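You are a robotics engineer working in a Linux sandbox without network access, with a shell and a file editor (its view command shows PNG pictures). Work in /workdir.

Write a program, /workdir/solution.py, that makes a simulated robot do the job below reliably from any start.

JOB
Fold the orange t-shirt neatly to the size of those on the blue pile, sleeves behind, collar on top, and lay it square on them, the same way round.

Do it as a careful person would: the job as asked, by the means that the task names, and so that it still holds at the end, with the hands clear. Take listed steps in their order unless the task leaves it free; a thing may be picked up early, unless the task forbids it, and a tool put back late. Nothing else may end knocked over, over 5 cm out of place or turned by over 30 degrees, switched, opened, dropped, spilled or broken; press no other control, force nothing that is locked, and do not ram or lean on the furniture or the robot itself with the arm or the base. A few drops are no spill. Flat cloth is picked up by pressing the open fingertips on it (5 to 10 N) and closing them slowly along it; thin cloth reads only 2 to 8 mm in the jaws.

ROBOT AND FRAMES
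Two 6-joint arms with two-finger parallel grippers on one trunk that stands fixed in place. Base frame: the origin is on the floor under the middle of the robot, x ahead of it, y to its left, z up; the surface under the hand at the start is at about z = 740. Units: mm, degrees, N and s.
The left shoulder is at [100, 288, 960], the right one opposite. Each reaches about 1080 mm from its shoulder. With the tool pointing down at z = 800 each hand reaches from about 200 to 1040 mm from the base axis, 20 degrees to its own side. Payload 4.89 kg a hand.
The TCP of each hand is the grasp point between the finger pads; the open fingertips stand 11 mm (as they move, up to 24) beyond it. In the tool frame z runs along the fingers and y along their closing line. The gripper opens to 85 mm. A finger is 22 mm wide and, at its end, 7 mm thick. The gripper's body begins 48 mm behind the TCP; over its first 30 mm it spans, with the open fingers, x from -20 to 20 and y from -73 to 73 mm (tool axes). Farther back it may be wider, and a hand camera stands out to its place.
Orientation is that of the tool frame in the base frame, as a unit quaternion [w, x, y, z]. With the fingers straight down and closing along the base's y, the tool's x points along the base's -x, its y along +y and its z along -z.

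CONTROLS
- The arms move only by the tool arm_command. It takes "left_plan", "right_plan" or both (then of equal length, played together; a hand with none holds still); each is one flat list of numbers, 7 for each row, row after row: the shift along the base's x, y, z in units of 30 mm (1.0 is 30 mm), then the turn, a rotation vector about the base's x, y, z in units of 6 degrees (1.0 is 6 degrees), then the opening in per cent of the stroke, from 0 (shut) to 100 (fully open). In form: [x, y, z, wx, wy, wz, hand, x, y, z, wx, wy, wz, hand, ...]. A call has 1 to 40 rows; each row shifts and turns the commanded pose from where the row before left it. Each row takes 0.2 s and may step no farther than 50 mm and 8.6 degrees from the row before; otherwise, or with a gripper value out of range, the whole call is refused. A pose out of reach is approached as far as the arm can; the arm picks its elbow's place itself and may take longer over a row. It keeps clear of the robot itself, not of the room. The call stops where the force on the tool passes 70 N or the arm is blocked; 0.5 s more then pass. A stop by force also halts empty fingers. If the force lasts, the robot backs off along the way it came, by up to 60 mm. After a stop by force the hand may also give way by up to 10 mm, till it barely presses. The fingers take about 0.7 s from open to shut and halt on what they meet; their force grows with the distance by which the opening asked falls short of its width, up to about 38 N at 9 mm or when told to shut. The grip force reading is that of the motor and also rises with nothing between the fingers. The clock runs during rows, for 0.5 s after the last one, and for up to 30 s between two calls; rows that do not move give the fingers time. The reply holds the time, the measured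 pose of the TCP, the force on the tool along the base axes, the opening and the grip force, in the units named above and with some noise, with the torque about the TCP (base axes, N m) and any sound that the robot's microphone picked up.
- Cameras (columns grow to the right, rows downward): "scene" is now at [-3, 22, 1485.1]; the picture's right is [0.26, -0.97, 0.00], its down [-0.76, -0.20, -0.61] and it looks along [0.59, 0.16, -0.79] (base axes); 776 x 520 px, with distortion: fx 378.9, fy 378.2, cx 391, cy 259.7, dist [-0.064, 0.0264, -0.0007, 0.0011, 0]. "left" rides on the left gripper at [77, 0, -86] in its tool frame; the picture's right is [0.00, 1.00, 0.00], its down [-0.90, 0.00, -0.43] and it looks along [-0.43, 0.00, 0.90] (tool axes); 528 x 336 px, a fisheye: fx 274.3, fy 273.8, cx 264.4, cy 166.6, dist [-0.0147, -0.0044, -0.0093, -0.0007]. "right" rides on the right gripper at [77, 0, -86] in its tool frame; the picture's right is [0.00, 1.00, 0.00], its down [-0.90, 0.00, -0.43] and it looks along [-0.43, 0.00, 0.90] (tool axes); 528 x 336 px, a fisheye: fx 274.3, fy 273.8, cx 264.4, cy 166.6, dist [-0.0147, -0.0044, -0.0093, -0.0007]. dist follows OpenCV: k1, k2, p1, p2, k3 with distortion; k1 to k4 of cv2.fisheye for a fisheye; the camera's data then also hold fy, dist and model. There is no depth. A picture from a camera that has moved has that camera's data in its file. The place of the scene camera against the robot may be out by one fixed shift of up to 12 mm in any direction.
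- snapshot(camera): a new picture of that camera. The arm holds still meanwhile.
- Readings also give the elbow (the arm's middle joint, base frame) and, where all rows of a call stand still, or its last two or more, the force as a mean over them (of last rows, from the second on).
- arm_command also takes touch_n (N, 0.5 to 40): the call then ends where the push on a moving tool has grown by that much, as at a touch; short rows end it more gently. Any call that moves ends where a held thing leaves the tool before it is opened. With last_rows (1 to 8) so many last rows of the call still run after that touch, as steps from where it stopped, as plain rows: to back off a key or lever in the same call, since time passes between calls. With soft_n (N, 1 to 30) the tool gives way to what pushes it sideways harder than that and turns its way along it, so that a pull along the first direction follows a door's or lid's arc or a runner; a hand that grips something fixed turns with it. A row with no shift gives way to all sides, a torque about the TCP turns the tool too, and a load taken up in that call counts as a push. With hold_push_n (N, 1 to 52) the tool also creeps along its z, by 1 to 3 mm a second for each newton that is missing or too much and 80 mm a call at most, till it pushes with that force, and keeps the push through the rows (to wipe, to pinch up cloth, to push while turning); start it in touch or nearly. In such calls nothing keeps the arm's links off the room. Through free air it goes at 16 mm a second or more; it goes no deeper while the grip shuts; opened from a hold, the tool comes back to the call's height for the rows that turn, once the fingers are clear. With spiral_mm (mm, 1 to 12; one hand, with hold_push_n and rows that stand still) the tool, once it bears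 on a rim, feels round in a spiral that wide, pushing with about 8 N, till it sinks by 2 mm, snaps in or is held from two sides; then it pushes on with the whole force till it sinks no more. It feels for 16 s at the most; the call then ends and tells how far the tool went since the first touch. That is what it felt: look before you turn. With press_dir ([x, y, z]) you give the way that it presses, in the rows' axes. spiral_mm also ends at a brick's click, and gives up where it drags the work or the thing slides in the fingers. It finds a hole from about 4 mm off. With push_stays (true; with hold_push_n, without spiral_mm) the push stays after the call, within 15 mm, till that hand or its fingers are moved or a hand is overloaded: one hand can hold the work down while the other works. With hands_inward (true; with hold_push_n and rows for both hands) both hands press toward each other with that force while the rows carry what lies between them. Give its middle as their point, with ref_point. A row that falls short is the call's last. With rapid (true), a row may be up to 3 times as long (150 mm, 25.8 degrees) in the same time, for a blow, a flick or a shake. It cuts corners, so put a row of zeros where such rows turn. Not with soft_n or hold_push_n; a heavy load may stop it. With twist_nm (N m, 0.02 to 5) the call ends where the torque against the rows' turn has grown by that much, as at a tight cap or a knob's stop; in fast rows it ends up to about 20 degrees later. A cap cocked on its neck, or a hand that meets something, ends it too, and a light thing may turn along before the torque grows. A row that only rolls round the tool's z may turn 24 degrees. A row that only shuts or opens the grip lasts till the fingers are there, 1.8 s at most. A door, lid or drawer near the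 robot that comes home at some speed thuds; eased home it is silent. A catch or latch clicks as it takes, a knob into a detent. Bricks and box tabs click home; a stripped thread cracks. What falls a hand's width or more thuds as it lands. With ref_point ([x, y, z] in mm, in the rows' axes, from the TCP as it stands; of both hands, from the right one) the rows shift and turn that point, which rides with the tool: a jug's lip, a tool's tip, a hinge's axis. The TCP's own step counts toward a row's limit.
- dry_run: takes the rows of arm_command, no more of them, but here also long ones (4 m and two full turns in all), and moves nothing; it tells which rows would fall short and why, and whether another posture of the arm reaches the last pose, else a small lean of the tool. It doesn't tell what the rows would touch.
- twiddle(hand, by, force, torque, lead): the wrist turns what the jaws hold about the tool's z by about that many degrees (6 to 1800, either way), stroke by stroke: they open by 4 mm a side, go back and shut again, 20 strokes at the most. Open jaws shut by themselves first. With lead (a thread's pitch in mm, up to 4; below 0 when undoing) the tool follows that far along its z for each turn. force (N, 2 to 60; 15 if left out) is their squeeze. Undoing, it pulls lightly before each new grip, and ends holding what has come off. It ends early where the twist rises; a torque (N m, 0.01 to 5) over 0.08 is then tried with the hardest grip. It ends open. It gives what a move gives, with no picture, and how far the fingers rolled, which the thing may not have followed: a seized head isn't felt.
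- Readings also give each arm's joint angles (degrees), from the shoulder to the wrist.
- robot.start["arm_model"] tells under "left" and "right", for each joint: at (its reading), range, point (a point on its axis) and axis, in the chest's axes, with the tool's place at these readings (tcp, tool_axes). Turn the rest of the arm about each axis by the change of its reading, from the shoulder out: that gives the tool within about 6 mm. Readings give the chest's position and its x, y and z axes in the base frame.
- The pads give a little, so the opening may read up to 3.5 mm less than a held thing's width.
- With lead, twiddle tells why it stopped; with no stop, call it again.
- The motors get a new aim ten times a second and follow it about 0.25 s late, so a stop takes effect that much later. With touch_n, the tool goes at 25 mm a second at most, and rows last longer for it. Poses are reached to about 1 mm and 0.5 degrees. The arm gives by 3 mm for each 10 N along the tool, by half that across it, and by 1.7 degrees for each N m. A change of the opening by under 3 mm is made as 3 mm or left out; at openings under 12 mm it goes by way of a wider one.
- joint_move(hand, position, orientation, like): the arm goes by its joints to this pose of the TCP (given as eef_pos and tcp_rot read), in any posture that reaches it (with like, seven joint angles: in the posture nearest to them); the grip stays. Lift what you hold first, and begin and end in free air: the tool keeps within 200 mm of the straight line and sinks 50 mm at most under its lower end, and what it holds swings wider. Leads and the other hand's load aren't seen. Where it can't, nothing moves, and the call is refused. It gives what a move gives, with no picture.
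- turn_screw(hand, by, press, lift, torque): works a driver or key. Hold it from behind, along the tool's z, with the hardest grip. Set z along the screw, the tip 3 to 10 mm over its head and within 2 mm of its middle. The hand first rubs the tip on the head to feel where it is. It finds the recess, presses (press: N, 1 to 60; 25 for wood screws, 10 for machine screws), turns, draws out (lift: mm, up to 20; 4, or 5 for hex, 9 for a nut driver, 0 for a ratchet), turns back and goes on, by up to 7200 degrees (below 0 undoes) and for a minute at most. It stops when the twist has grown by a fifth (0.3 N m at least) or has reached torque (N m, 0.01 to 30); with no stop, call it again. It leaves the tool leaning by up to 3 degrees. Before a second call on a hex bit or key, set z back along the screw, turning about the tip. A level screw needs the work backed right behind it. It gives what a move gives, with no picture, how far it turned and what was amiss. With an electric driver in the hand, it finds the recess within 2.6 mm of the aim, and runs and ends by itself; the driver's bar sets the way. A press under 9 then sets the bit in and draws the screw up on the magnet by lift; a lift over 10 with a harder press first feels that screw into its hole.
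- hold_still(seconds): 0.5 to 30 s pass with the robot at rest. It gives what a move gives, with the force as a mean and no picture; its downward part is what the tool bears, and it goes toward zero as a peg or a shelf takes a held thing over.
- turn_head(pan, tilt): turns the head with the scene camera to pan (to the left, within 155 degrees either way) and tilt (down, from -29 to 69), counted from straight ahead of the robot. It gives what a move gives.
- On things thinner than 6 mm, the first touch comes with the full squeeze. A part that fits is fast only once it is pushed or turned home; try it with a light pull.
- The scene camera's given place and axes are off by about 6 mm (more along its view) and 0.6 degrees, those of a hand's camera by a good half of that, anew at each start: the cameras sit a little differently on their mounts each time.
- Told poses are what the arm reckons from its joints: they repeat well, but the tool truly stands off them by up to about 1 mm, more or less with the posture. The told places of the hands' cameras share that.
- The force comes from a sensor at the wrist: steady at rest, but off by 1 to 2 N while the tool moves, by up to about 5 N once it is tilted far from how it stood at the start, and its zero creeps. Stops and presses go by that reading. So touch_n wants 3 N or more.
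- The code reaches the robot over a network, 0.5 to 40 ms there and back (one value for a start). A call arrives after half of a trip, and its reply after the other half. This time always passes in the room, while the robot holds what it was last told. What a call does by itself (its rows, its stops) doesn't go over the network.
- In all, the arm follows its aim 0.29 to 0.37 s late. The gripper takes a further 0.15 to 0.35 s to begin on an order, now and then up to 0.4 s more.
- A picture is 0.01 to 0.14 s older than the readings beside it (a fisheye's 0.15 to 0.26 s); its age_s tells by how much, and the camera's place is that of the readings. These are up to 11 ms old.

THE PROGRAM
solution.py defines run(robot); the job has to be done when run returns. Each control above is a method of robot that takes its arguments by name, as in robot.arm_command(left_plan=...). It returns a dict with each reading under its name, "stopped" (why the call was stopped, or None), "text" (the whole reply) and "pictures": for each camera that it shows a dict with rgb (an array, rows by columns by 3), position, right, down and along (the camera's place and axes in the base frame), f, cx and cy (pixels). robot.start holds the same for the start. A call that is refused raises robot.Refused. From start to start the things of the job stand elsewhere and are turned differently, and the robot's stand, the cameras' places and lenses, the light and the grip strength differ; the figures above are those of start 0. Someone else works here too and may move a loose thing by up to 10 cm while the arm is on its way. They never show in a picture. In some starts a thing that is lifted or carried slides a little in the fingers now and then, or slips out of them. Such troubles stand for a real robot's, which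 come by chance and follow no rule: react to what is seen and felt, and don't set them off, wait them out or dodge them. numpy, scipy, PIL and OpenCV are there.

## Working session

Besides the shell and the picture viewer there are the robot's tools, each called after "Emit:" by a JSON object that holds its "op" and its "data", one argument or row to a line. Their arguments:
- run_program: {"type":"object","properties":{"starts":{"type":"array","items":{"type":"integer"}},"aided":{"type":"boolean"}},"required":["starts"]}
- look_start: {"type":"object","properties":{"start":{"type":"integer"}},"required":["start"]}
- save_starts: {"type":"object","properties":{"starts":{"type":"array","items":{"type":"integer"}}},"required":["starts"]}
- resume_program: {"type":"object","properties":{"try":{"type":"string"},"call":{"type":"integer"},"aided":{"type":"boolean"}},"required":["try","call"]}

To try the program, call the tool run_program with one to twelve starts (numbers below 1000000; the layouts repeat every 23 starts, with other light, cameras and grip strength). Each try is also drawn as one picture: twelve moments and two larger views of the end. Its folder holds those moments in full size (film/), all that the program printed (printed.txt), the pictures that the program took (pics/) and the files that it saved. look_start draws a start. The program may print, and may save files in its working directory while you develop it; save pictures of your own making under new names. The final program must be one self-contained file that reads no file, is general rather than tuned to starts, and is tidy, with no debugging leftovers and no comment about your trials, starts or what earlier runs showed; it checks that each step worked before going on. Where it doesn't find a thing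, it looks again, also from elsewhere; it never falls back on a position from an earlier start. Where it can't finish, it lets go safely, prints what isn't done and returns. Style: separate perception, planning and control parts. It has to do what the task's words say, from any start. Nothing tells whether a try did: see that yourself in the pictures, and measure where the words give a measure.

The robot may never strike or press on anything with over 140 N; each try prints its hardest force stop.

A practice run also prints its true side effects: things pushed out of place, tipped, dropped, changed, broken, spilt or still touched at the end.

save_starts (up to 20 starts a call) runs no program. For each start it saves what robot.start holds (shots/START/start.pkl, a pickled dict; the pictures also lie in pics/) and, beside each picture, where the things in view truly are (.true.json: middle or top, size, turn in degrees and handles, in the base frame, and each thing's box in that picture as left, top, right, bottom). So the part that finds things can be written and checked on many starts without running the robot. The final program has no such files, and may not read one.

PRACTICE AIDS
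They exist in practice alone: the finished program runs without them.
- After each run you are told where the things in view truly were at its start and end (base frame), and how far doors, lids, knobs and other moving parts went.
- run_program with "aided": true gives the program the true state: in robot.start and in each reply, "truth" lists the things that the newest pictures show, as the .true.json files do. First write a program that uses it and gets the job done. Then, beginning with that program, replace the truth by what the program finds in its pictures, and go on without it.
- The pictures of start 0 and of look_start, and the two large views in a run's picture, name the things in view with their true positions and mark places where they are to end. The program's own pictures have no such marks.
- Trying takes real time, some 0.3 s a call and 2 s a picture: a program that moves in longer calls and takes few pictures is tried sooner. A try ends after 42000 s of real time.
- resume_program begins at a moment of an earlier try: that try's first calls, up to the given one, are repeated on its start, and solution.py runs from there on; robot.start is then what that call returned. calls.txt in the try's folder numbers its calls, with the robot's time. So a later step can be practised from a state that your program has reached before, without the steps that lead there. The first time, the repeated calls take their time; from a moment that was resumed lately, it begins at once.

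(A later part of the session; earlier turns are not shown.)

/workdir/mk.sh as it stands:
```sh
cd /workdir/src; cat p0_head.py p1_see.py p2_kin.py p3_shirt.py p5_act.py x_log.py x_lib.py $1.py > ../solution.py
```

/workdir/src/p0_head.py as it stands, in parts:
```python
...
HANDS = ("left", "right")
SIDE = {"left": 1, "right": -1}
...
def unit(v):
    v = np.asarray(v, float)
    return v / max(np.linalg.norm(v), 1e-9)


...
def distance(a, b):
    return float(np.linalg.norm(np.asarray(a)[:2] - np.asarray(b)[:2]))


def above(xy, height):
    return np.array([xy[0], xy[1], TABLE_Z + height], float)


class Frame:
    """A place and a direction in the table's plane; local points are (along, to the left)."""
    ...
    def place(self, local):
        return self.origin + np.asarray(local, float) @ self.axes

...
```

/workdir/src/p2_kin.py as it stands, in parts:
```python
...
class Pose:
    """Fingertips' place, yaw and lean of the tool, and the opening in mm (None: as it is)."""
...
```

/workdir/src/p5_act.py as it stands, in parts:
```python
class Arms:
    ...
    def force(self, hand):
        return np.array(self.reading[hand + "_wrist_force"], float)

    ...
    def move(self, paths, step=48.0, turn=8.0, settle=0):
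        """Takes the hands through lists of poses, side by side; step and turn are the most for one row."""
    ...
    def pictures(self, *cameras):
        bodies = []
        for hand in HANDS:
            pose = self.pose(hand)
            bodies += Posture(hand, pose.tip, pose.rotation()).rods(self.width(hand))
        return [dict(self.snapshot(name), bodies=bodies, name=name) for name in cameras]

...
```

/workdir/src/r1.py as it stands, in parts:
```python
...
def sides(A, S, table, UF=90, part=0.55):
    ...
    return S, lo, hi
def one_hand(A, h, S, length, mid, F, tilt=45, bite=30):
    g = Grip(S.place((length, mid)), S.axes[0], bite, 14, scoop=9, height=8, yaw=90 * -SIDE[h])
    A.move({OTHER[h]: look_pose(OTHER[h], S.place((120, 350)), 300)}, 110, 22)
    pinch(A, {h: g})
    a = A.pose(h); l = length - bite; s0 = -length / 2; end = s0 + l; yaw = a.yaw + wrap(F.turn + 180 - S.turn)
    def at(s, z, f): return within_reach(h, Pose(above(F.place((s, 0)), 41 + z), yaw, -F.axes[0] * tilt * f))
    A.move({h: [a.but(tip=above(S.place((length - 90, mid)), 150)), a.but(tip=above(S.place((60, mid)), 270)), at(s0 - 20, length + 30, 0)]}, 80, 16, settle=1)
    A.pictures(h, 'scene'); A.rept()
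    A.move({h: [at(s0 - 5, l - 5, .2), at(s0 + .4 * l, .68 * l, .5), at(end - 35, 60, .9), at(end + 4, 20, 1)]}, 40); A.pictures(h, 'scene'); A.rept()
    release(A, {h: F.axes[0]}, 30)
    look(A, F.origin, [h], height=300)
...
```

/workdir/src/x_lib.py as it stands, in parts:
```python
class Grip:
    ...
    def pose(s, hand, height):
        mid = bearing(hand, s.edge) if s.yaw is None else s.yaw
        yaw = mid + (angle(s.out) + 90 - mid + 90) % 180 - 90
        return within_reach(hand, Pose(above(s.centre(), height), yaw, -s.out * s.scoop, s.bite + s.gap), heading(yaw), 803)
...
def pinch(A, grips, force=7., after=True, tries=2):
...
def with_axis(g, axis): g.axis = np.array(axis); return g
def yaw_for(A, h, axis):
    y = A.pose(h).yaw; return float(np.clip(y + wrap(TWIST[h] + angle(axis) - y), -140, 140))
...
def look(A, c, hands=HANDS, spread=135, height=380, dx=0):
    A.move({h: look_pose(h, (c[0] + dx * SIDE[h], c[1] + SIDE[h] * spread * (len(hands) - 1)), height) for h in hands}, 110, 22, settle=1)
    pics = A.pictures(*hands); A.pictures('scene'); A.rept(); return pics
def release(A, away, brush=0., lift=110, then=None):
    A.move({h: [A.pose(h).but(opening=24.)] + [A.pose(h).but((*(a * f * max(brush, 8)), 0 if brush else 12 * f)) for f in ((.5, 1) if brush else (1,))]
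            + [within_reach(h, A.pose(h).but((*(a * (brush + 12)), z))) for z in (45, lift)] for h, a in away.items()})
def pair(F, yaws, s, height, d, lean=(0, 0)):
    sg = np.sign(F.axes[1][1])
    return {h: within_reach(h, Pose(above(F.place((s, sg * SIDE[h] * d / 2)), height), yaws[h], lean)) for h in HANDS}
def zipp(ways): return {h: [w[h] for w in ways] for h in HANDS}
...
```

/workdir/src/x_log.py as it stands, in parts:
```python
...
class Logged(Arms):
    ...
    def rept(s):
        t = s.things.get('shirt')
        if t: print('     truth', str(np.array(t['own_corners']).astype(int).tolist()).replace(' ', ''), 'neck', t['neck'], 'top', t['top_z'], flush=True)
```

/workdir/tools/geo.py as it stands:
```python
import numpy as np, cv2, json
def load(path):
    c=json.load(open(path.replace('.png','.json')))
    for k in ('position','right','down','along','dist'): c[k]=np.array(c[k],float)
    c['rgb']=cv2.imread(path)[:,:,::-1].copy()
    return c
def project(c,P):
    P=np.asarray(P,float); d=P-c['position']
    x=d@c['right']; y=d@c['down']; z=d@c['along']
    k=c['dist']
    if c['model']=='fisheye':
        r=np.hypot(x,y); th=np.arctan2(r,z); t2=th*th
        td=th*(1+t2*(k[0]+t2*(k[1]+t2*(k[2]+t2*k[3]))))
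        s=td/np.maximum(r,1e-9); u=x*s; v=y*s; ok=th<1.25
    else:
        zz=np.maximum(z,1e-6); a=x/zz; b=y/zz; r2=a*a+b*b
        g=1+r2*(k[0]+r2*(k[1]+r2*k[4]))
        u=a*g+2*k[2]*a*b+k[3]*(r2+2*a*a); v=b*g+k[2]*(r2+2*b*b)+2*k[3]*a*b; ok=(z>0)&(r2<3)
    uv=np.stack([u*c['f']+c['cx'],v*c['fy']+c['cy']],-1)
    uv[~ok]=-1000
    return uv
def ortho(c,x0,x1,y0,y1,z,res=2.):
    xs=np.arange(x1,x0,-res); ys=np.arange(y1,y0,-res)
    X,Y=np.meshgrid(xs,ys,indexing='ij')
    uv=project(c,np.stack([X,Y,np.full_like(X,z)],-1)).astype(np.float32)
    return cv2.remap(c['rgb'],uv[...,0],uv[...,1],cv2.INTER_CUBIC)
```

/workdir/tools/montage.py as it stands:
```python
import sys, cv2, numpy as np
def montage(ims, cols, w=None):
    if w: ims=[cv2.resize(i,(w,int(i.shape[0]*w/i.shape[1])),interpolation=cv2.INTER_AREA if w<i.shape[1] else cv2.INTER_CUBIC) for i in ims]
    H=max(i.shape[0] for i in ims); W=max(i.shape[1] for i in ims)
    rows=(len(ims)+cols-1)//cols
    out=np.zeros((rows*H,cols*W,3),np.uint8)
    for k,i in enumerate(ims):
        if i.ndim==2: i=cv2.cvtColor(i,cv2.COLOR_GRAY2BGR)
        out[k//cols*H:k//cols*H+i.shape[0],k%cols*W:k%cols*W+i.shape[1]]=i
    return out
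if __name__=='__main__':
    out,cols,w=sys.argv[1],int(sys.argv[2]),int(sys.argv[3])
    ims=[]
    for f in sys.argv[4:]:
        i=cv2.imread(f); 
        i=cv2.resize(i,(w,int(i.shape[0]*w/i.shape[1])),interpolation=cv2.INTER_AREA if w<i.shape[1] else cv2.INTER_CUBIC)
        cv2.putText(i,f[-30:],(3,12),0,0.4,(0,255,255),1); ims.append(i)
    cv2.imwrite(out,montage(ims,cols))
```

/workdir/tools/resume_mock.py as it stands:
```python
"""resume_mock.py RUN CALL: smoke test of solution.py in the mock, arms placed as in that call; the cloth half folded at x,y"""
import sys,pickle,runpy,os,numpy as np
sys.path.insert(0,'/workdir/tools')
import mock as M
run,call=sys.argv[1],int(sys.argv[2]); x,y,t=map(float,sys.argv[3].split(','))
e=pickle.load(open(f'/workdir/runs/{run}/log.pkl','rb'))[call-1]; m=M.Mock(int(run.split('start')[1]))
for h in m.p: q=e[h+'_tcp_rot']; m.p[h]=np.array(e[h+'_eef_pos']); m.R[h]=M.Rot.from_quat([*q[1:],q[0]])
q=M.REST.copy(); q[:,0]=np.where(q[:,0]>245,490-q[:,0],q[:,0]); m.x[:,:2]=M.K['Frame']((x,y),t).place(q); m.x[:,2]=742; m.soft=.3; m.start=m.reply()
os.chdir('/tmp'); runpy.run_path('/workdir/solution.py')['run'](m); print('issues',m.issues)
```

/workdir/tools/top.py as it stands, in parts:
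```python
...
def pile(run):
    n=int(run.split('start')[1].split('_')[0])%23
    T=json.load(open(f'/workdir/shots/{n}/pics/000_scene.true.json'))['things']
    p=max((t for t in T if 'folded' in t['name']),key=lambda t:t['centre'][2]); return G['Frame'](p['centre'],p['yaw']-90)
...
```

```bash
cd /workdir; ls runs/008_start5 runs/008_start5/pics runs/007_start5/pics; cat runs/008_start5/printed.txt | cut -c1-220; ls view
```

```text
runs/007_start5/pics:
000_left.json
000_left.png
000_right.json
000_right.png
000_scene.json
000_scene.png
003_left.json
003_left.png
004_right.json
004_right.png
005_scene.json
005_scene.png
008_left.json
008_left.png
012_left.json
012_left.png
016_right.json
016_right.png
018_right.json
018_right.png
022_right.json
022_right.png
026_scene.json
026_scene.png
031_right.json
031_right.png
032_scene.json
032_scene.png
034_right.json
034_right.png
038_right.json
038_right.png
041_scene.json
041_scene.png
046_left.json
046_left.png
047_right.json
047_right.png
048_scene.json
048_scene.png
050_left.json
050_left.png
051_right.json
051_right.png
055_left.json
055_left.png
056_right.json
056_right.png
062_scene.json
062_scene.png
064_left.json
064_left.png
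065_right.json
065_right.png
066_scene.json
066_scene.png
068_left.json
068_left.png
069_right.json
069_right.png
070_scene.json
070_scene.png
075_left.json
075_left.png
076_right.json
076_right.png
077_scene.json
077_scene.png
079_left.json
079_left.png
080_right.json
080_right.png
083_left.json
083_left.png
084_right.json
084_right.png
087_left.json
087_left.png
090_left.json
090_left.png
093_right.json
093_right.png
096_left.json
096_left.png
097_right.json
097_right.png
098_scene.json
098_scene.png
100_left.json
100_left.png
101_right.json
101_right.png
105_left.json
105_left.png
106_right.json
106_right.png
108_scene.json
108_scene.png
109_left.json
109_left.png
110_right.json
110_right.png
112_scene.json
112_scene.png
115_right.json
115_right.png
116_scene.json
116_scene.png

runs/008_start5:
calls.txt
film
film.png
log.pkl
pics
printed.txt
solution.py

runs/008_start5/pics:
079_left.json
079_left.png
080_right.json
080_right.png
082_left.json
082_left.png
083_right.json
083_right.png
089_left.json
089_left.png
090_scene.json
090_scene.png
095_right.json
095_right.png
096_scene.json
096_scene.png
099_left.json
099_left.png
100_right.json
100_right.png
101_scene.json
101_scene.png
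104_right.json
104_right.png
108_right.json
108_right.png
110_right.json
110_right.png
111_scene.json
111_scene.png
113_right.json
113_right.png
114_scene.json
114_scene.png
117_right.json
117_right.png
118_scene.json
118_scene.png
half [360.93308181 162.10721919] 1.8591967926992465 0.5406212210655212
#3 pinch t78.1 W895  | [509,395,826] F[0.4,0.0,0.3] w31.2 | [524,-61,826] F[-0.4,0.0,-0.1] w31.2
     refine [513. 403.] [-1. -3.]
     refine [528. -68.] [-6. 10.]
#6 pinch t79.5 W906  | [508,393,743] F[-1.0,1.1,4.4] w31.2 | [518,-51,743] F[-0.1,-0.5,4.6] w31.2
     press {'left': np.float64(4.1), 'right': np.float64(4.7)}
#7 pinch t85.2 W1013  | [508,393,743] F[-0.2,0.2,7.3] w2.9 | [519,-50,743] F[-0.8,-0.5,7.0] w4.8
#8 fold_side t87.6 W1054  | [509,150,754] F[-0.1,0.1,1.1] w2.9 | [519,-50,743] F[-1.4,0.4,7.2] w4.8
#11 release t90.0 W1097  | [535,105,863] F[0.0,0.5,-0.3] w23.5 | [519,-50,743] F[-1.1,-0.6,7.5] w4.8
#12 sides t91.6 W1123  | [506,466,1039] F[-0.5,-0.4,-0.9] w85.1 | [519,-50,743] F[0.0,-0.4,7.0] w4.8
#13 fold_side t93.7 W1159  | [506,466,1040] F[0.0,-0.1,-1.1] w85.1 | [507,184,760] F[0.0,-0.3,0.2] w4.4
#16 release t96.3 W1197  | [506,466,1040] F[0.0,0.1,-1.1] w85.1 | [531,230,869] F[0.4,0.3,-0.7] w24.4
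#17 look t97.9 W1202  | [516,301,1020] F[-0.8,0.3,-0.4] w85.1 | [516,31,1020] F[-0.4,0.2,-0.2] w85.1
     truth [[399,212,764],[429,76,761],[480,211,772],[487,139,756]] neck [375.0, 154.0, 742.0] top 780.0
package [  18.24885091 -100.34126446] [263.39265273 102.05882227]
#21 one_hand t99.3 W1207  | [504,515,1040] F[-0.8,0.3,0.3] w85.1 | [516,32,1021] F[-0.3,0.0,-0.6] w85.1
#22 pinch t101.2 W1209  | [504,516,1040] F[-0.1,0.3,-0.3] w85.1 | [618,171,824] F[-0.3,-0.3,0.0] w44.4
     refine [627. 172.] [2. 0.]
#24 pinch t102.6 W1216  | [504,516,1040] F[-0.1,0.3,-0.2] w85.1 | [622,171,746] F[-0.3,-0.5,-0.3] w44.4
     press {'right': np.float64(-0.3)}
#25 pinch t104.2 W1235  | [504,516,1040] F[0.0,0.2,-0.2] w85.1 | [622,172,747] F[-0.4,-0.2,3.0] w3.3
#27 one_hand t107.8 W1283  | [504,516,1040] F[-0.5,0.4,-0.5] w85.1 | [709,-274,1076] F[0.2,0.4,-1.2] w2.9
     truth [[719,-214,810],[684,-290,812],[610,-272,800],[669,-152,819]] neck [614.0, -240.0, 840.0] top 1084.0
#30 one_hand t111.0 W1329  | [504,516,1040] F[-0.2,0.2,-0.9] w85.1 | [459,-204,801] F[1.3,-0.5,1.6] w2.9
     truth [[704,-269,790],[677,-338,782],[679,-312,754],[710,-182,762]] neck [684.0, -258.0, 775.0] top 831.0
#33 release t113.5 W1353  | [504,516,1040] F[0.0,0.1,-0.5] w85.1 | [418,-194,910] F[0.8,-0.2,1.3] w23.5
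#34 look t115.8 W1356  | [504,516,1040] F[-0.2,-0.1,-0.7] w85.1 | [597,-233,1041] F[-0.5,0.3,-0.7] w85.1
     truth [[706,-269,787],[677,-338,779],[679,-313,754],[710,-182,759]] neck [684.0, -259.0, 774.0] top 831.0
a.png
b.png
c1.png
m1.png
m2.png
mock13.png
mock5.png
o.png
o2.png
t.png
```

```bash
cd /workdir; cat runs/007_start5/printed.txt | cut -c1-200
```

```text
     truth [[550,91,742],[601,25,745],[584,-30,741],[591,150,741]] neck [708.0, -2.0, 749.0] top 828.0
#1 job t1.1 W2  | [665,374,1051] F[0.0,-0.2,-0.2] w85.1 | [545,-129,1042] F[-0.1,0.0,0.0] w85.1
#2 job t3.0 W6  | [654,49,1039] F[-0.6,1.0,-0.6] w85.1 | [597,-293,1070] F[-0.6,-0.3,-0.7] w85.1
far [559. 174.] [591.0, 150.0, 741.0]
#6 job t4.8 W13  | [655,49,1040] F[-0.9,0.3,-0.7] w85.1 | [499,-520,1079] F[0.0,0.0,-0.3] w85.1
#7 pinch t7.1 W17  | [577,159,825] F[0.5,0.2,0.7] w40.5 | [500,-520,1080] F[-0.6,0.1,-0.3] w85.1
     tip [576. 159.] [ 2. -6.]
#9 pinch t8.5 W30  | [578,153,743] F[0.1,0.2,2.9] w40.5 | [500,-520,1081] F[-0.4,-0.3,-0.4] w85.1
     press {'left': np.float64(2.2)}
#10 pinch t10.4 W70  | [579,152,744] F[-1.9,-1.6,11.0] w5.9 | [500,-520,1081] F[-0.4,-0.3,-0.4] w85.1
#12 job t13.2 W131  | [589,1,1336] F[0.0,-0.3,-0.3] w5.3 | [500,-519,1081] F[-0.4,0.0,-0.3] w85.1
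#13 job t19.7 W277  | [590,530,760] F[0.4,-0.8,0.4] w5.3 | [625,60,1069] F[-0.3,-0.3,-0.4] w85.1
     truth [[641,246,761],[530,176,741],[560,81,745],[591,514,756]] neck [582.0, 271.0, 772.0] top 787.0
#15 pinch t21.8 W329  | [590,530,760] F[-0.5,-0.8,0.4] w5.3 | [569,99,826] F[-0.1,0.0,0.4] w40.5
     tip [569.  99.] [-1. -2.]
#17 pinch t23.3 W367  | [590,530,760] F[-0.6,-1.0,0.0] w5.3 | [568,96,742] F[0.3,-0.5,0.4] w40.5
     press {'right': np.float64(0.0)}
#18 pinch t25.0 W409  | [590,530,760] F[-0.3,-0.8,0.2] w5.3 | [568,97,743] F[0.5,0.6,5.9] w4.8
#20 hang t27.5 W474  | [810,435,1110] F[-0.2,0.0,-0.7] w5.3 | [810,4,1106] F[-0.5,0.6,-0.7] w4.8
#21 hang t28.4 W499  | [810,447,1109] F[0.1,-1.0,-0.2] w5.3 | [810,-7,1111] F[-0.3,1.0,-0.8] w4.8
#22 hang t29.4 W521  | [810,460,1111] F[-0.2,-1.8,-0.4] w5.3 | [811,-20,1110] F[-0.1,1.9,-0.2] w4.8
   held 480 T 1.9
     truth [[832,446,818],[813,128,782],[809,-36,1115],[812,444,1107]] neck [820.0, 187.0, 1109.0] top 1137.0
#24 lay t33.0 W609  | [440,460,754] F[1.1,-1.2,0.6] w5.3 | [440,-20,754] F[0.4,1.4,-0.1] w4.8
#25 release t35.1 W658  | [440,460,754] F[0.7,0.0,0.7] w5.3 | [432,-29,863] F[0.1,0.6,-0.7] w23.5
#26 look t37.1 W702  | [440,460,754] F[0.7,0.1,0.4] w5.3 | [665,160,1140] F[-0.9,0.6,-1.1] w84.7
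     truth [[715,476,742],[739,148,751],[431,-15,744],[441,445,749]] neck [436.0, 195.0, 768.0] top 780.0
diag [700.4965726 405.9909985] -144.15821655449287 0.47606945037841797
c2 [760.32669119 128.47278845] [431. -15.]
#29 pinch t39.4 W753  | [440,460,754] F[0.6,0.0,0.3] w5.3 | [420,2,825] F[-0.2,0.0,-0.1] w31.2
     refine [429.   2.] [24.  3.]
#31 pinch t40.8 W785  | [440,461,754] F[0.8,-0.2,0.3] w5.3 | [445,4,742] F[-0.1,0.2,1.0] w31.2
     press {'right': np.float64(1.1)}
#32 pinch t42.6 W826  | [440,460,754] F[0.6,0.1,0.3] w5.3 | [445,4,742] F[-1.2,0.6,5.4] w5.3
#34 hang t44.8 W879  | [369,430,1150] F[0.1,-0.3,-1.0] w5.3 | [370,-11,1148] F[-0.1,0.5,-0.1] w4.4
#35 hang t45.8 W899  | [371,443,1150] F[-0.2,-1.6,-0.9] w5.3 | [370,-22,1150] F[-0.1,0.9,-0.7] w4.4
   held 465 T 1.3
     truth [[375,442,854],[364,105,825],[370,-41,1148],[372,428,1146]] neck [363.0, 174.0, 1143.0] top 1176.0
#37 lay t49.6 W988  | [780,442,755] F[-0.2,-0.1,-0.1] w5.3 | [781,-23,754] F[-0.4,0.5,-0.1] w4.4
#38 release t51.9 W1019  | [788,451,864] F[0.0,0.1,-0.3] w24.0 | [789,-31,865] F[-0.2,0.1,0.0] w24.4
#39 look t53.9 W1024  | [595,344,1120] F[0.0,0.0,-1.2] w85.1 | [595,75,1120] F[-0.7,-0.1,-1.0] w85.1
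     truth [[487,440,747],[476,99,748],[798,-39,754],[779,428,751]] neck [796.0, 175.0, 749.0] top 778.0
skirt [937.74371454 222.07571252] 176.0266008279764 0.5573738813400269
#43 pinch t56.0 W1031  | [488,407,826] F[0.3,-0.3,0.2] w31.2 | [467,101,825] F[0.1,-0.1,0.3] w30.8
     refine [479. 407.] [ 2. 19.]
     refine [458. 102.] [ 8. 16.]
#46 pinch t57.5 W1043  | [491,426,743] F[-0.6,-0.4,4.7] w31.2 | [476,119,743] F[0.0,0.5,0.7] w30.8
     press {'left': np.float64(4.5), 'right': np.float64(0.4)}
#47 pinch t59.1 W1072  | [492,426,743] F[1.6,-0.3,6.9] w2.0 | [476,119,743] F[1.2,0.0,5.2] w2.4
#50 hang t61.8 W1116  | [348,350,1247] F[0.2,-0.3,-1.2] w1.5 | [349,49,1247] F[0.2,0.2,-1.0] w2.4
#51 hang t62.7 W1127  | [351,356,1250] F[-0.5,-0.4,-0.7] w1.5 | [350,44,1250] F[-0.1,0.2,-0.8] w2.4
#52 hang t63.6 W1138  | [350,361,1250] F[0.2,-0.5,-0.6] w1.5 | [350,39,1250] F[0.0,0.6,-0.6] w2.4
#53 hang t64.6 W1149  | [350,366,1249] F[0.0,-1.7,0.0] w1.5 | [350,34,1250] F[-0.2,2.0,-0.3] w2.4
   held 332 T 1.9
     truth [[350,380,1247],[342,21,1250],[325,15,868],[350,371,858]] neck [348.0, 159.0, 787.0] top 1269.0
#55 job t67.8 W1194  | [725,365,941] F[0.2,-0.6,-0.6] w1.5 | [725,34,941] F[-0.2,1.0,-0.8] w2.4
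     truth [[725,378,938],[716,21,941],[489,-74,751],[461,406,741]] neck [381.0, 150.0, 742.0] top 959.0
#59 job t70.1 W1229  | [525,367,855] F[0.5,-1.4,0.0] w1.5 | [525,34,855] F[-0.1,1.2,-0.4] w2.4
     truth [[525,380,853],[516,21,856],[490,-74,751],[461,406,741]] neck [381.0, 150.0, 742.0] top 874.0
shoulders [370.93419229 146.72041738] 5.980702962227741 0.8164297342300415
#63 job t72.0 W1265  | [404,316,755] F[0.1,-1.1,0.6] w1.5 | [439,-13,754] F[0.2,1.1,0.2] w2.4
#64 release t74.2 W1287  | [392,316,864] F[-0.3,-0.3,-0.1] w24.0 | [426,-14,864] F[-0.5,0.1,-0.5] w24.4
#65 look t76.3 W1290  | [525,294,1070] F[-0.2,0.2,-1.2] w85.1 | [525,24,1070] F[-0.4,-0.1,-1.0] w85.1
     truth [[398,320,742],[424,-28,757],[489,-91,745],[465,406,742]] neck [374.0, 151.0, 742.0] top 766.0
half [361.05209168 160.39758971] 2.0947625465903057 0.5367336869239807
#69 pinch t78.1 W1297  | [504,396,826] F[0.2,-0.3,-0.1] w31.2 | [521,-65,825] F[-0.6,-0.2,-0.2] w31.2
     refine [508. 404.] [-0. -1.]
     refine [525. -72.] [-2.  3.]
#72 pinch t79.7 W1310  | [504,395,743] F[-1.2,0.5,5.4] w31.2 | [519,-61,743] F[-0.5,0.0,1.7] w31.2
     press {'left': np.float64(5.5), 'right': np.float64(1.9)}
#73 pinch t81.3 W1342  | [504,395,744] F[1.2,0.3,1.9] w2.9 | [519,-61,743] F[-0.7,0.1,5.8] w3.5
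#76 fold_sleeve t83.3 W1390  | [504,176,754] F[-0.3,1.0,0.8] w2.9 | [519,-61,743] F[-0.6,0.0,5.6] w3.5
#78 release t85.7 W1442  | [530,130,863] F[0.0,-0.3,-0.2] w23.5 | [519,-61,743] F[-0.1,-1.1,5.0] w3.5
#79 job t87.5 W1474  | [506,434,1070] F[-0.7,-0.2,-1.0] w85.1 | [520,-60,743] F[-0.6,-1.0,5.3] w3.5
#81 fold_sleeve t89.5 W1513  | [506,435,1070] F[-0.7,-0.1,-1.1] w85.1 | [504,153,762] F[0.5,-1.3,2.2] w3.3
#83 release t92.1 W1546  | [506,434,1070] F[-0.3,0.2,-1.1] w85.1 | [526,200,841] F[1.1,-0.6,1.3] w24.4
#84 look t93.7 W1549  | [507,430,1069] F[-0.4,0.5,-0.8] w85.1 | [526,193,848] F[1.1,-0.6,1.1] w85.1
     truth [[406,228,777],[426,61,749],[474,170,772],[492,165,752]] neck [375.0, 154.0, 742.0] top 802.0
package [  20.06997993 -132.78918804] [266.18704094 112.33177541]
#88 pinch t96.4 W1557  | [588,251,824] F[-0.5,0.0,-0.3] w44.4 | [593,87,825] F[-0.3,-0.1,-0.4] w44.4
     refine [596. 251.] [21. 16.]
     refine [602.  87.] [ 28. -11.]
#91 pinch t97.9 W1574  | [610,267,748] F[-0.5,-0.2,0.9] w44.4 | [622,76,748] F[0.4,-0.3,0.6] w44.4
     press {'left': np.float64(1.2), 'right': np.float64(1.0)}
#92 pinch t99.6 W1617  | [609,266,748] F[-1.7,0.4,6.2] w5.3 | [622,76,749] F[-1.6,0.4,6.4] w3.5
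#95 hang t102.3 W1680  | [721,-177,1046] F[-0.1,-1.0,0.3] w4.8 | [671,-361,1046] F[0.0,0.1,-0.6] w3.3
   held 190 T 0.5
     truth [[668,-208,848],[649,-353,845],[652,-291,894],[687,-259,926]] neck [686.0, -257.0, 802.0] top 1069.0
#99 carry t105.6 W1752  | [498,-117,801] F[1.1,-1.0,2.0] w4.8 | [447,-301,801] F[1.2,-0.4,1.6] w3.3
     truth [[644,-195,783],[619,-351,784],[561,-301,782],[577,-211,782]] neck [693.0, -255.0, 775.0] top 827.0
#101 release t108.0 W1793  | [457,-106,911] F[0.3,-0.4,0.7] w23.5 | [406,-290,911] F[0.9,-0.4,0.7] w24.0
#102 look t110.1 W1796  | [457,-106,911] F[0.3,-0.3,1.0] w23.5 | [598,-233,1040] F[-0.7,0.2,-0.8] w84.7
     truth [[643,-195,783],[618,-351,784],[561,-301,782],[577,-211,782]] neck [693.0, -255.0, 772.0] top 824.0
```

View /workdir/start0/pics/000_scene.png

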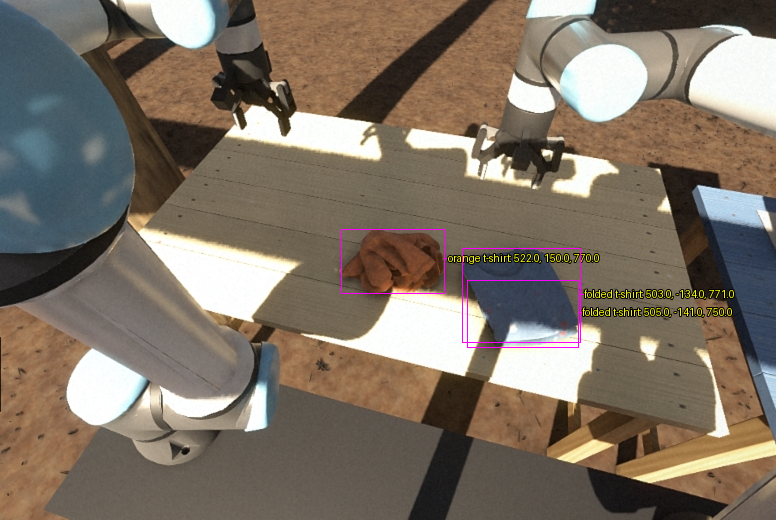

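```bash
cd /workdir; python tools/top.py view/a.png 3 008_start5:099_left:20:480,165,2 008_start5:100_right:20:480,165,2 007_start5:115_right:55 007_start5:096_left:20:480,165,2 007_start5:079_left:5:480,165,2 007_start5:080_right:5:480,165,2
```

```text
(no output)
```

View /workdir/view/a.png

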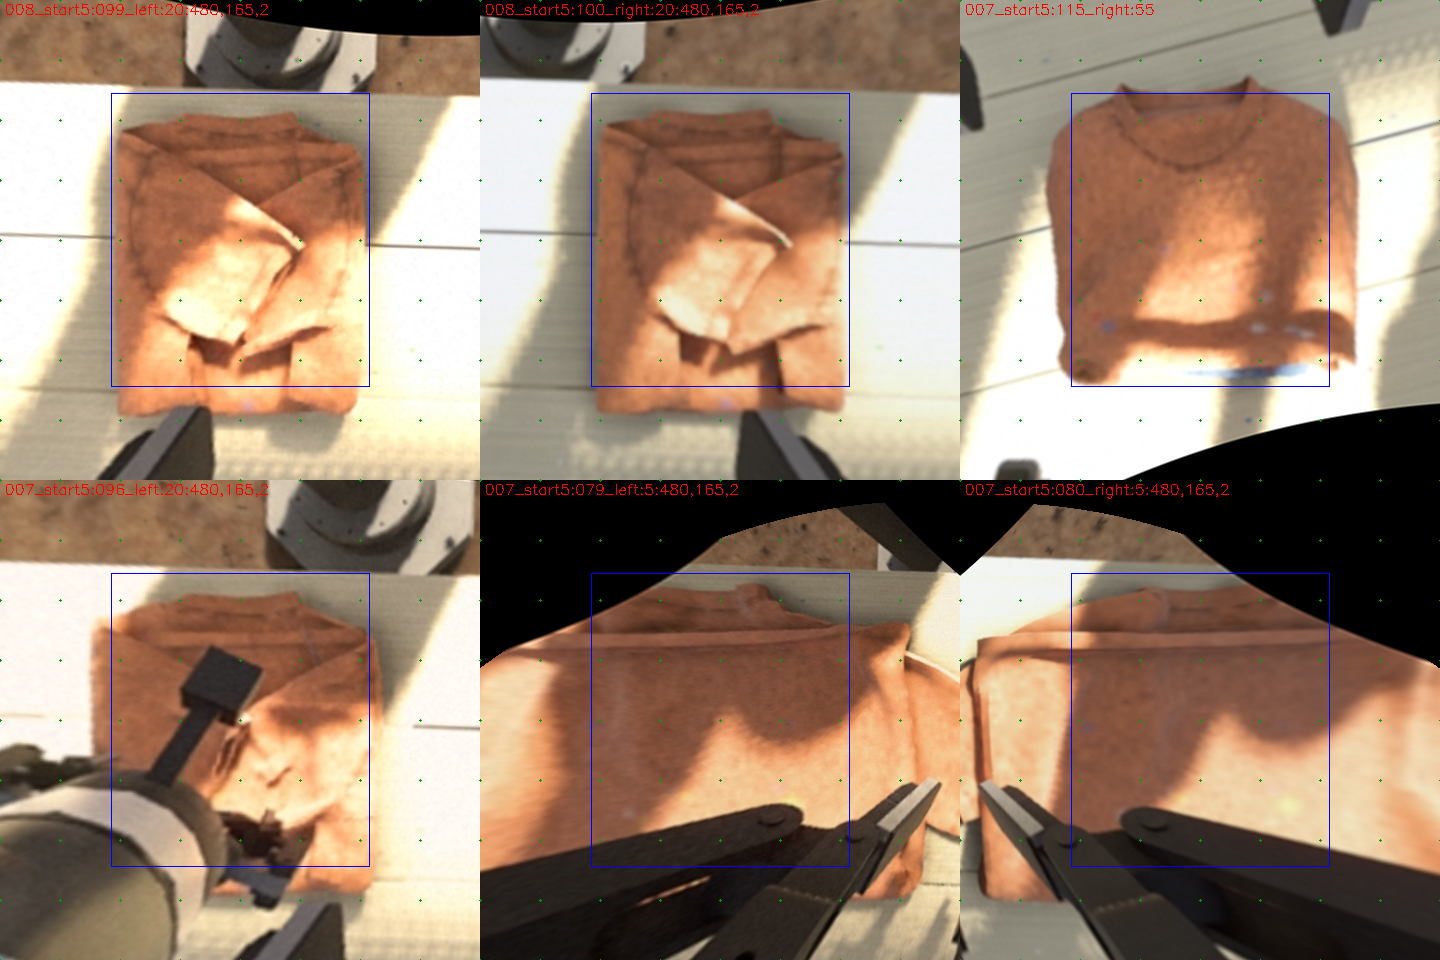

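```bash
cd /workdir; python - <<'E'
s=open('src/r1.py').read()
base=s[:s.index('def one_hand')]
open('src/x_lib2.py','w').write(base)
open('src/r2.py','w').write(base+'''
def flip(A, S, lo, hi, F, base, tilt=60, bite=22, inset=20, want=2.0, zend=12, short=0., brush=35):
    mid = (lo[1] + hi[1]) / 2; half_w = (hi[1] - lo[1]) / 2; length = hi[0] - lo[0] + 6
    grips = {}
    for h in HANDS:
        side = SIDE[h] * np.sign(S.axes[1][1]); o = S.axes[1] * side
        grips[h] = with_axis(Grip(S.place((hi[0] + 3, mid + side * (half_w - inset))), S.axes[0], bite, 14, o, inset, scoop=9, height=8, yaw=90 * -SIDE[h]), o)
    pinch(A, grips)
    d = distance(A.pose('left').tip, A.pose('right').tip)
    l = length - bite; s0 = -length / 2 + short; end = s0 + l
    yaws = {h: yaw_for(A, h, F.axes[1] * np.sign(F.axes[1][1]) * SIDE[h]) for h in HANDS}
    S2 = Frame(S.place((hi[0], mid)), S.turn); y0 = {h: A.pose(h).yaw for h in HANDS}
    A.move(zipp([pair(S2, y0, -15, 30, d + 3), pair(S2, y0, -80, 160, d + 4), pair(S2, y0, -190, length + 30, d + 4), pair(F, yaws, s0 - 15, 41 + length + 20, d + 4)]), 70, 16, settle=1); d += 4
    for i in range(5):
        n = unit(A.pose('left').tip - A.pose('right').tip); T = (A.force('right') - A.force('left')) @ n / 2
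        if T > want: break
        d += 4; A.move(pair(F, yaws, s0 - 15, 41 + length + 20, d))
    print('   held', d, T); A.pictures('left', 'right', 'scene'); A.rept()
    ways = [pair(F, yaws, s, z, d, -F.axes[0] * tilt * f) for s, z, f in ((s0 - 3, 41 + l - 5, .2), (s0 + 0.4 * l, 41 + 0.68 * l, .5), (end - 35, base + 60, .9), (end + 6, base + zend, 1))]
    A.move(zipp(ways), 40); A.pictures('left', 'right', 'scene'); A.rept()
    release(A, {h: F.axes[0] for h in HANDS}, brush)
def run(robot):
    A = Logged(robot); table = (355, 1150, -690, 690); pile = Frame((562, -233), -195)
    S, lo, hi = sides(A, Frame((365, 155), 2), table)
    flip(A, S, lo, hi, pile, 41)
    A.move(dict(left=Pose((450, 350, 1000), 0)), 110, 22)
    look(A, pile.origin, ['right'], height=300)
    def at(s, z): return Pose(above(pile.place((s, 0)), 41 + z), -15, -pile.axes[0] * 25, 85.)
    A.move(dict(right=[at(20, 90)]), 110, 22)
    A.move(dict(right=[at(30, 24), at(80, 18), at(150, 10)]), 30); A.move(dict(right=[at(160, 80)]))
    look(A, pile.origin, ['right'], height=300)
''')
E
sh mk.sh r2; python tools/resume_mock.py 007_start5 65 365,155,2 2>&1 | cut -c1-200 | tail -50
```

```text
#17 look t15.7 W1  | [521,295,1020] F[0.0,0.0,0.0] w85.0 | [521,25,1020] F[0.0,0.0,0.0] w85.0
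     truth [[400,-13,742],[388,325,742],[513,212,742],[507,148,742]] neck [363.0, 156.0, 742.0] top 773.0
package [   0.16468548 -159.37841415] [233.98302077 159.32498096]
#21 pinch t17.4 W1  | [594,303,825] F[0.0,0.0,0.0] w36.0 | [604,24,825] F[0.0,0.0,0.0] w36.0
     refine [598. 303.] [0. 0.]
     refine [608.  24.] [0. 0.]
#24 pinch t18.5 W1  | [594,303,746] F[0.0,0.0,0.0] w36.0 | [604,24,746] F[0.0,0.0,0.0] w36.0
     press {'left': np.float64(0.0), 'right': np.float64(0.0)}
   !!! 25 miss left
   !!! 25 miss right
#25 pinch t20.6 W1  | [594,303,744] F[0.0,0.0,0.0] w0.0 | [604,24,744] F[0.0,0.0,0.0] w0.0
#28 pinch t21.3 W1  | [594,303,804] F[0.0,0.0,0.0] w30.0 | [604,24,804] F[0.0,0.0,0.0] w30.0
#29 pinch t22.2 W1  | [590,303,825] F[0.0,0.0,0.0] w44.0 | [600,24,825] F[0.0,0.0,0.0] w44.0
     refine [598. 303.] [0. 0.]
     refine [608.  24.] [0. 0.]
#32 pinch t23.3 W1  | [590,303,745] F[0.0,0.0,0.0] w44.0 | [600,24,745] F[0.0,0.0,0.0] w44.0
     press {'left': np.float64(0.0), 'right': np.float64(0.0)}
   !!! 33 miss left
   !!! 33 miss right
#33 pinch t25.4 W1  | [590,303,743] F[0.0,0.0,1.8] w0.0 | [600,24,743] F[0.0,0.0,1.8] w0.0
#36 pinch t26.1 W1  | [590,303,803] F[0.0,0.0,0.0] w30.0 | [600,24,803] F[0.0,0.0,0.0] w30.0
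#37 pinch t27.0 W1  | [586,303,825] F[0.0,0.0,0.0] w52.0 | [596,24,825] F[0.0,0.0,0.0] w52.0
     refine [598. 303.] [0. 0.]
     refine [608.  24.] [0. 0.]
#40 pinch t28.1 W1  | [586,303,744] F[0.0,0.0,0.0] w52.0 | [596,24,744] F[0.0,0.0,0.0] w52.0
     press {'left': np.float64(0.0), 'right': np.float64(0.0)}
   !!! 41 miss left
   !!! 41 miss right
#41 pinch t30.2 W1  | [586,303,742] F[0.0,0.0,4.2] w0.0 | [596,24,742] F[0.0,0.0,4.3] w0.0
STOP missed
#44 flip t33.9 W1  | [729,-131,1041] F[0.0,0.0,0.0] w0.0 | [656,-404,1041] F[0.0,0.0,0.0] w0.0
#45 flip t34.6 W1  | [729,-130,1041] F[0.0,0.0,0.0] w0.0 | [655,-406,1041] F[0.0,0.0,0.0] w0.0
#46 flip t35.3 W1  | [730,-127,1041] F[0.0,0.0,0.0] w0.0 | [655,-408,1041] F[0.0,0.0,0.0] w0.0
#47 flip t36.0 W1  | [731,-126,1041] F[0.0,0.0,0.0] w0.0 | [654,-410,1041] F[0.0,0.0,0.0] w0.0
#48 flip t36.7 W1  | [731,-124,1041] F[0.0,0.0,0.0] w0.0 | [654,-412,1041] F[0.0,0.0,0.0] w0.0
#49 flip t37.4 W1  | [732,-122,1041] F[0.0,0.0,0.0] w0.0 | [653,-414,1041] F[0.0,0.0,0.0] w0.0
   held 302.6723703563021 0.0
     truth [[400,-13,742],[388,325,742],[513,212,742],[507,148,742]] neck [363.0, 156.0, 742.0] top 742.0
#53 flip t40.1 W1  | [501,-60,793] F[0.0,0.0,0.0] w0.0 | [422,-352,793] F[0.0,0.0,0.0] w0.0
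     truth [[400,-13,742],[388,325,742],[513,212,742],[507,148,742]] neck [363.0, 156.0, 742.0] top 742.0
#57 release t42.3 W1  | [455,-48,903] F[0.0,0.0,0.0] w24.0 | [377,-340,903] F[0.0,0.0,0.0] w24.0
#58 run t44.6 W1  | [450,350,1000] F[0.0,0.0,0.0] w24.0 | [377,-340,903] F[0.0,0.0,0.0] w24.0
#59 look t46.3 W1  | [450,350,1000] F[0.0,0.0,0.0] w24.0 | [597,-233,1040] F[0.0,0.0,0.0] w85.0
     truth [[400,-13,742],[388,325,742],[513,212,742],[507,148,742]] neck [363.0, 156.0, 742.0] top 742.0
#62 run t47.4 W1  | [450,350,1000] F[0.0,0.0,0.0] w24.0 | [543,-228,871] F[0.0,0.0,0.0] w85.0
#63 run t49.5 W1  | [450,350,1000] F[0.0,0.0,0.0] w24.0 | [417,-194,791] F[0.0,0.0,0.0] w85.0
#64 run t50.4 W1  | [450,350,1000] F[0.0,0.0,0.0] w24.0 | [407,-192,861] F[0.0,0.0,0.0] w85.0
#65 look t51.7 W1  | [450,350,1000] F[0.0,0.0,0.0] w24.0 | [597,-233,1040] F[0.0,0.0,0.0] w85.0
     truth [[400,-13,742],[388,325,742],[513,212,742],[507,148,742]] neck [363.0, 156.0, 742.0] top 742.0
issues [(25, 'miss left'), (25, 'miss right'), (33, 'miss left'), (33, 'miss right'), (41, 'miss left'), (41, 'miss right')]
```

Emit:
{"op": "resume_program", "data": {
  "try": "007_start5",
  "call": 65,
  "aided": true
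}}

```text
start 5: the program ran to its end; ended at 126 s after 51 calls; force stops 0; side effects: none; picture: runs/009_start5/film.png
truly, at the start (base frame, mm): orange t-shirt middle [620.0, 49.0, 770.0], its own corners (two of the hem, then the upper outer ends) [[550.0, 91.0, 742.0], [601.0, 25.0, 745.0], [584.0, -30.0, 741.0], [591.0, 150.0, 741.0]], the middle of its top edge [708.0, -2.0, 749.0], 18% lying open; folded t-shirt middle [562.0, -233.0, 771.0], turned -105.0 degrees; folded t-shirt middle [558.0, -244.0, 750.0], turned -107.0 degrees
truly, at the end (base frame, mm): orange t-shirt middle [559.0, -224.0, 795.0], its own corners (two of the hem, then the upper outer ends) [[654.0, -194.0, 783.0], [622.0, -276.0, 794.0], [541.0, -327.0, 790.0], [570.0, -215.0, 782.0]], the middle of its top edge [688.0, -261.0, 780.0], 29% lying open; folded t-shirt middle [562.0, -233.0, 771.0], turned -105.0 degrees; folded t-shirt middle [558.0, -244.0, 750.0], turned -107.0 degrees
3,-0.8] w84.7
     truth [[398,213,765],[432,87,750],[484,215,770],[485,139,758]] neck [375.0, 154.0, 742.0] top 780.0
package [ 19.09567797 -97.7462996 ] [265.36215648 102.98185145]
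#21 pinch t96.2 W223  | [623,254,825] F[-0.3,0.1,0.2] w36.1 | [627,93,825] F[-0.3,-0.6,-0.2] w36.3
     refine [626. 254.] [-5. -4.]
     refine [631.  93.] [ 0. -6.]
#24 pinch t97.7 W234  | [617,249,747] F[-0.1,0.3,3.7] w36.3 | [628,87,747] F[0.3,-0.5,1.4] w36.3
     press {'left': np.float64(3.5), 'right': np.float64(1.6)}
#25 pinch t99.3 W262  | [617,249,748] F[-0.1,0.1,8.3] w4.0 | [628,87,748] F[-2.7,-0.8,7.8] w4.4
#28 flip t103.6 W312  | [719,-189,1050] F[-0.3,-0.3,0.7] w4.0 | [676,-350,1050] F[0.4,0.4,-0.5] w3.5
#29 flip t104.6 W321  | [721,-187,1053] F[0.0,-0.8,0.1] w4.0 | [677,-352,1053] F[0.1,0.2,-0.7] w3.5
#30 flip t105.5 W330  | [721,-186,1053] F[-0.2,-1.1,0.5] w4.0 | [676,-354,1054] F[0.0,0.4,-0.9] w3.5
#31 flip t106.5 W338  | [721,-182,1054] F[-0.6,-1.9,0.7] w4.0 | [675,-356,1054] F[0.2,1.1,-1.0] w3.5
#32 flip t107.5 W348  | [722,-182,1053] F[-0.2,-1.1,0.7] w4.0 | [675,-358,1053] F[0.6,1.0,-0.6] w3.5
#33 flip t108.5 W359  | [722,-179,1054] F[-0.3,-1.6,0.6] w4.0 | [674,-360,1053] F[0.6,1.4,-0.8] w3.5
   held 186.7216155944069 1.119906308437823
     truth [[697,-205,836],[680,-318,859],[627,-310,885],[675,-271,912]] neck [705.0, -262.0, 803.0] top 1069.0
#37 flip t111.8 W403  | [479,-114,793] F[1.2,-2.0,1.6] w3.5 | [431,-295,794] F[2.7,0.1,3.5] w4.0
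     truth [[654,-194,783],[620,-276,797],[540,-327,789],[570,-215,782]] neck [686.0, -260.0, 782.0] top 818.0
#41 release t113.8 W431  | [459,-109,793] F[1.4,-1.2,0.5] w23.5 | [398,-286,793] F[1.5,-0.2,1.6] w24.0
#42 run t116.4 W433  | [449,349,999] F[-0.1,-1.2,-0.7] w23.5 | [398,-286,793] F[1.4,-0.2,1.5] w24.0
#43 look t118.7 W436  | [449,350,1000] F[0.2,-0.3,0.3] w23.5 | [597,-233,1041] F[-0.5,0.3,-0.5] w85.1
     truth [[654,-194,783],[622,-276,794],[541,-327,790],[570,-215,782]] neck [688.0, -262.0, 780.0] top 819.0
#46 run t120.2 W439  | [449,350,1000] F[-0.1,-0.5,0.0] w23.5 | [542,-228,870] F[0.2,0.3,1.0] w85.1
#47 run t122.6 W450  | [449,350,1000] F[0.1,-0.2,0.0] w23.5 | [418,-194,791] F[0.6,-0.1,0.9] w85.1
#48 run t124.7 W451  | [449,350,1000] F[0.0,0.0,-0.3] w23.5 | [408,-191,861] F[0.5,0.0,0.8] w85.1
#49 look t126.2 W453  | [450,350,1000] F[0.1,0.3,-0.2] w23.5 | [597,-233,1040] F[-0.3,0.1,-0.6] w85.1
     truth [[654,-194,783],[622,-276,794],[541,-327,790],[570,-215,782]] neck [688.0, -261.0, 780.0] top 819.0
```

```bash
cd /workdir; ls runs/009_start5/pics | grep png | tr '\n' ' '; tail -15 runs/009_start5/calls.txt | cut -c1-300; python - <<'E'
import pickle
L=pickle.load(open('runs/009_start5/log.pkl','rb'))
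print(L[40]['text'][:900])
E
```

```text
080_left.png 081_right.png 083_left.png 084_right.png 089_left.png 090_scene.png 095_right.png 096_scene.png 099_left.png 100_right.png 101_scene.png 103_left.png 104_right.png 108_left.png 109_right.png 117_left.png 118_right.png 119_scene.png 121_left.png 122_right.png 123_scene.png 128_right.png 129_scene.png 135_right.png 136_scene.png 102 111.8 s arm_command
103 111.8 s snapshot
104 111.8 s snapshot
105 111.9 s snapshot
106 113.8 s arm_command
107 116.4 s arm_command
108 118.7 s arm_command
109 118.7 s snapshot
110 118.8 s snapshot
111 120.2 s arm_command
112 122.6 s arm_command
113 124.7 s arm_command
114 126.2 s arm_command
115 126.3 s snapshot
116 126.3 s snapshot
time_s: 113.8
left_eef_pos: [439.7, -103.4, 804.4]
left_tcp_rot: [0.396, 0.686, 0.531, 0.301]
left_wrist_force: [1.4, -1.2, 0.5]
left_moment: [0.16, 0.24, 0.03]
left_gripper_width: 23.5
left_grasp_force: 0.0
left_joint angles: [53.7, 51.1, 0.0, 115.2, 219.5, 122.7, -67.5]
left_elbow: [249.9, 149.0, 1227.0]
left hand out of reach, approached as far as the arm can: row 3 (row 3: the arm would meet the robot's body; short by 13.0 mm and 0.0 degrees)
right_eef_pos: [391.4, -277.6, 813.4]
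right_tcp_rot: [0.007, -0.594, 0.771, -0.231]
right_wrist_force: [1.5, -0.2, 1.6]
right_moment: [0.13, 0.25, -0.07]
right_gripper_width: 24.0
right_grasp_force: 0.0
right_joint angles: [18.0, 10.9, 0.0, 148.0, 169.3, 114.7, -59.5]
right_elbow: [134.1, -389.1, 1377.1]
left joints allow a turn about the tool's z of: [100.0, -240.0]
right joints allow a turn about the tool's z of: [230.0, -110.0]
chest position
```

View /workdir/runs/009_start5/film.png

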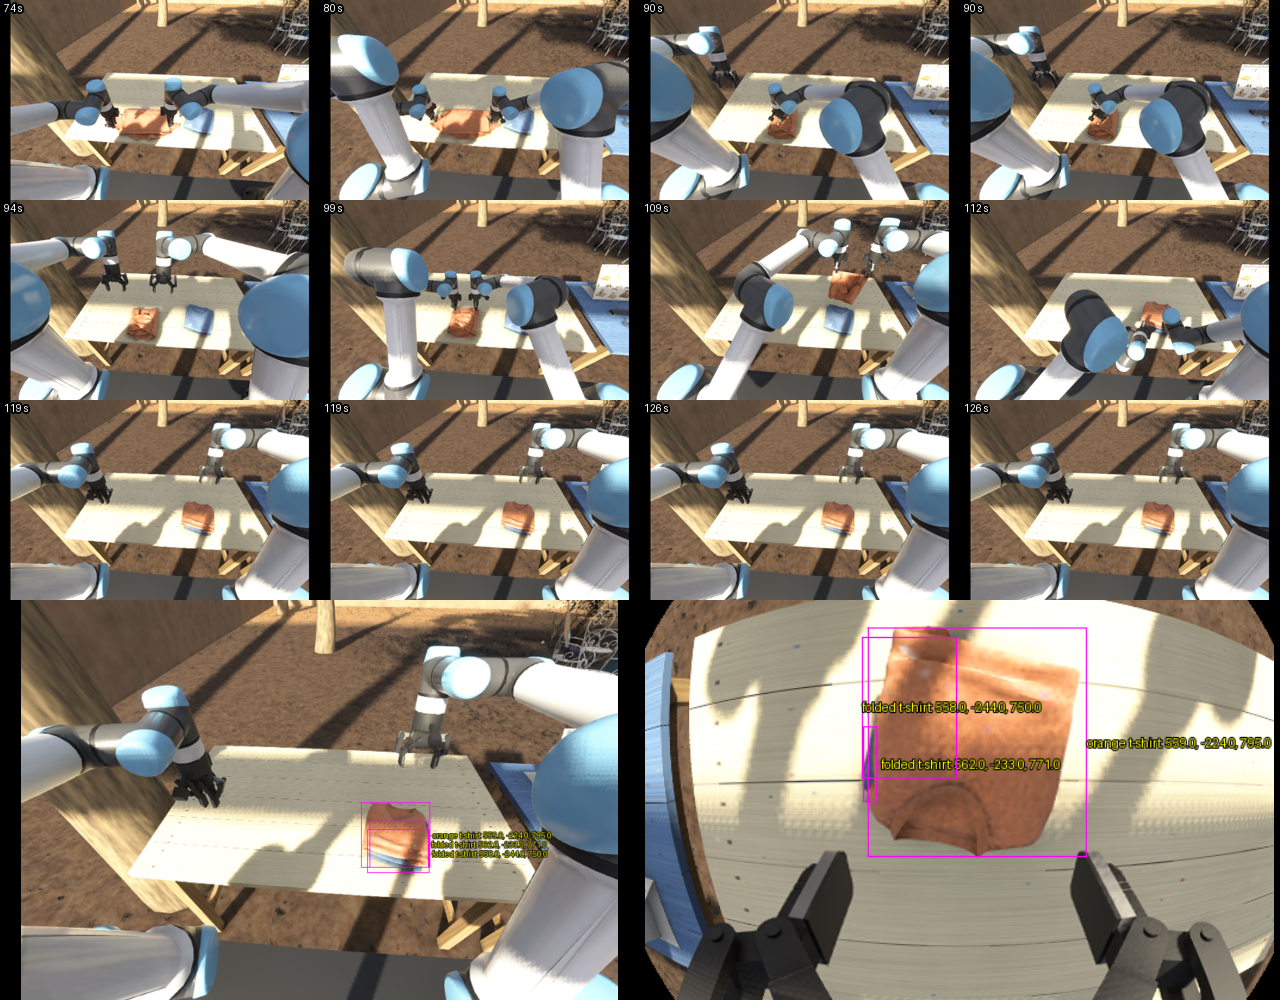

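```bash
cd /workdir; python tools/top.py view/a.png 3 009_start5:128_right:55 009_start5:135_right:55 009_start5:136_scene:55; python tools/montage.py view/b.png 3 528 runs/009_start5/pics/{108_left,109_right,117_left,118_right,121_left,122_right}.png; python - <<'E'
import cv2
a=cv2.imread('view/a.png'); b=cv2.imread('view/b.png'); 
s=cv2.imread('runs/009_start5/pics/119_scene.png')[100:330,400:640]; s2=cv2.imread('runs/009_start5/pics/136_scene.png')[230:380,440:590]
import numpy as np
W=max(a.shape[1],b.shape[1]); pad=lambda i:cv2.copyMakeBorder(i,0,0,0,W-i.shape[1],0)
c=np.hstack([cv2.resize(s,(480,460),interpolation=cv2.INTER_CUBIC),cv2.resize(s2,(460,460),interpolation=cv2.INTER_CUBIC)])
cv2.imwrite('view/a.png',np.vstack([pad(a),pad(b),pad(c)]))
E
```

```text
(no output)
```

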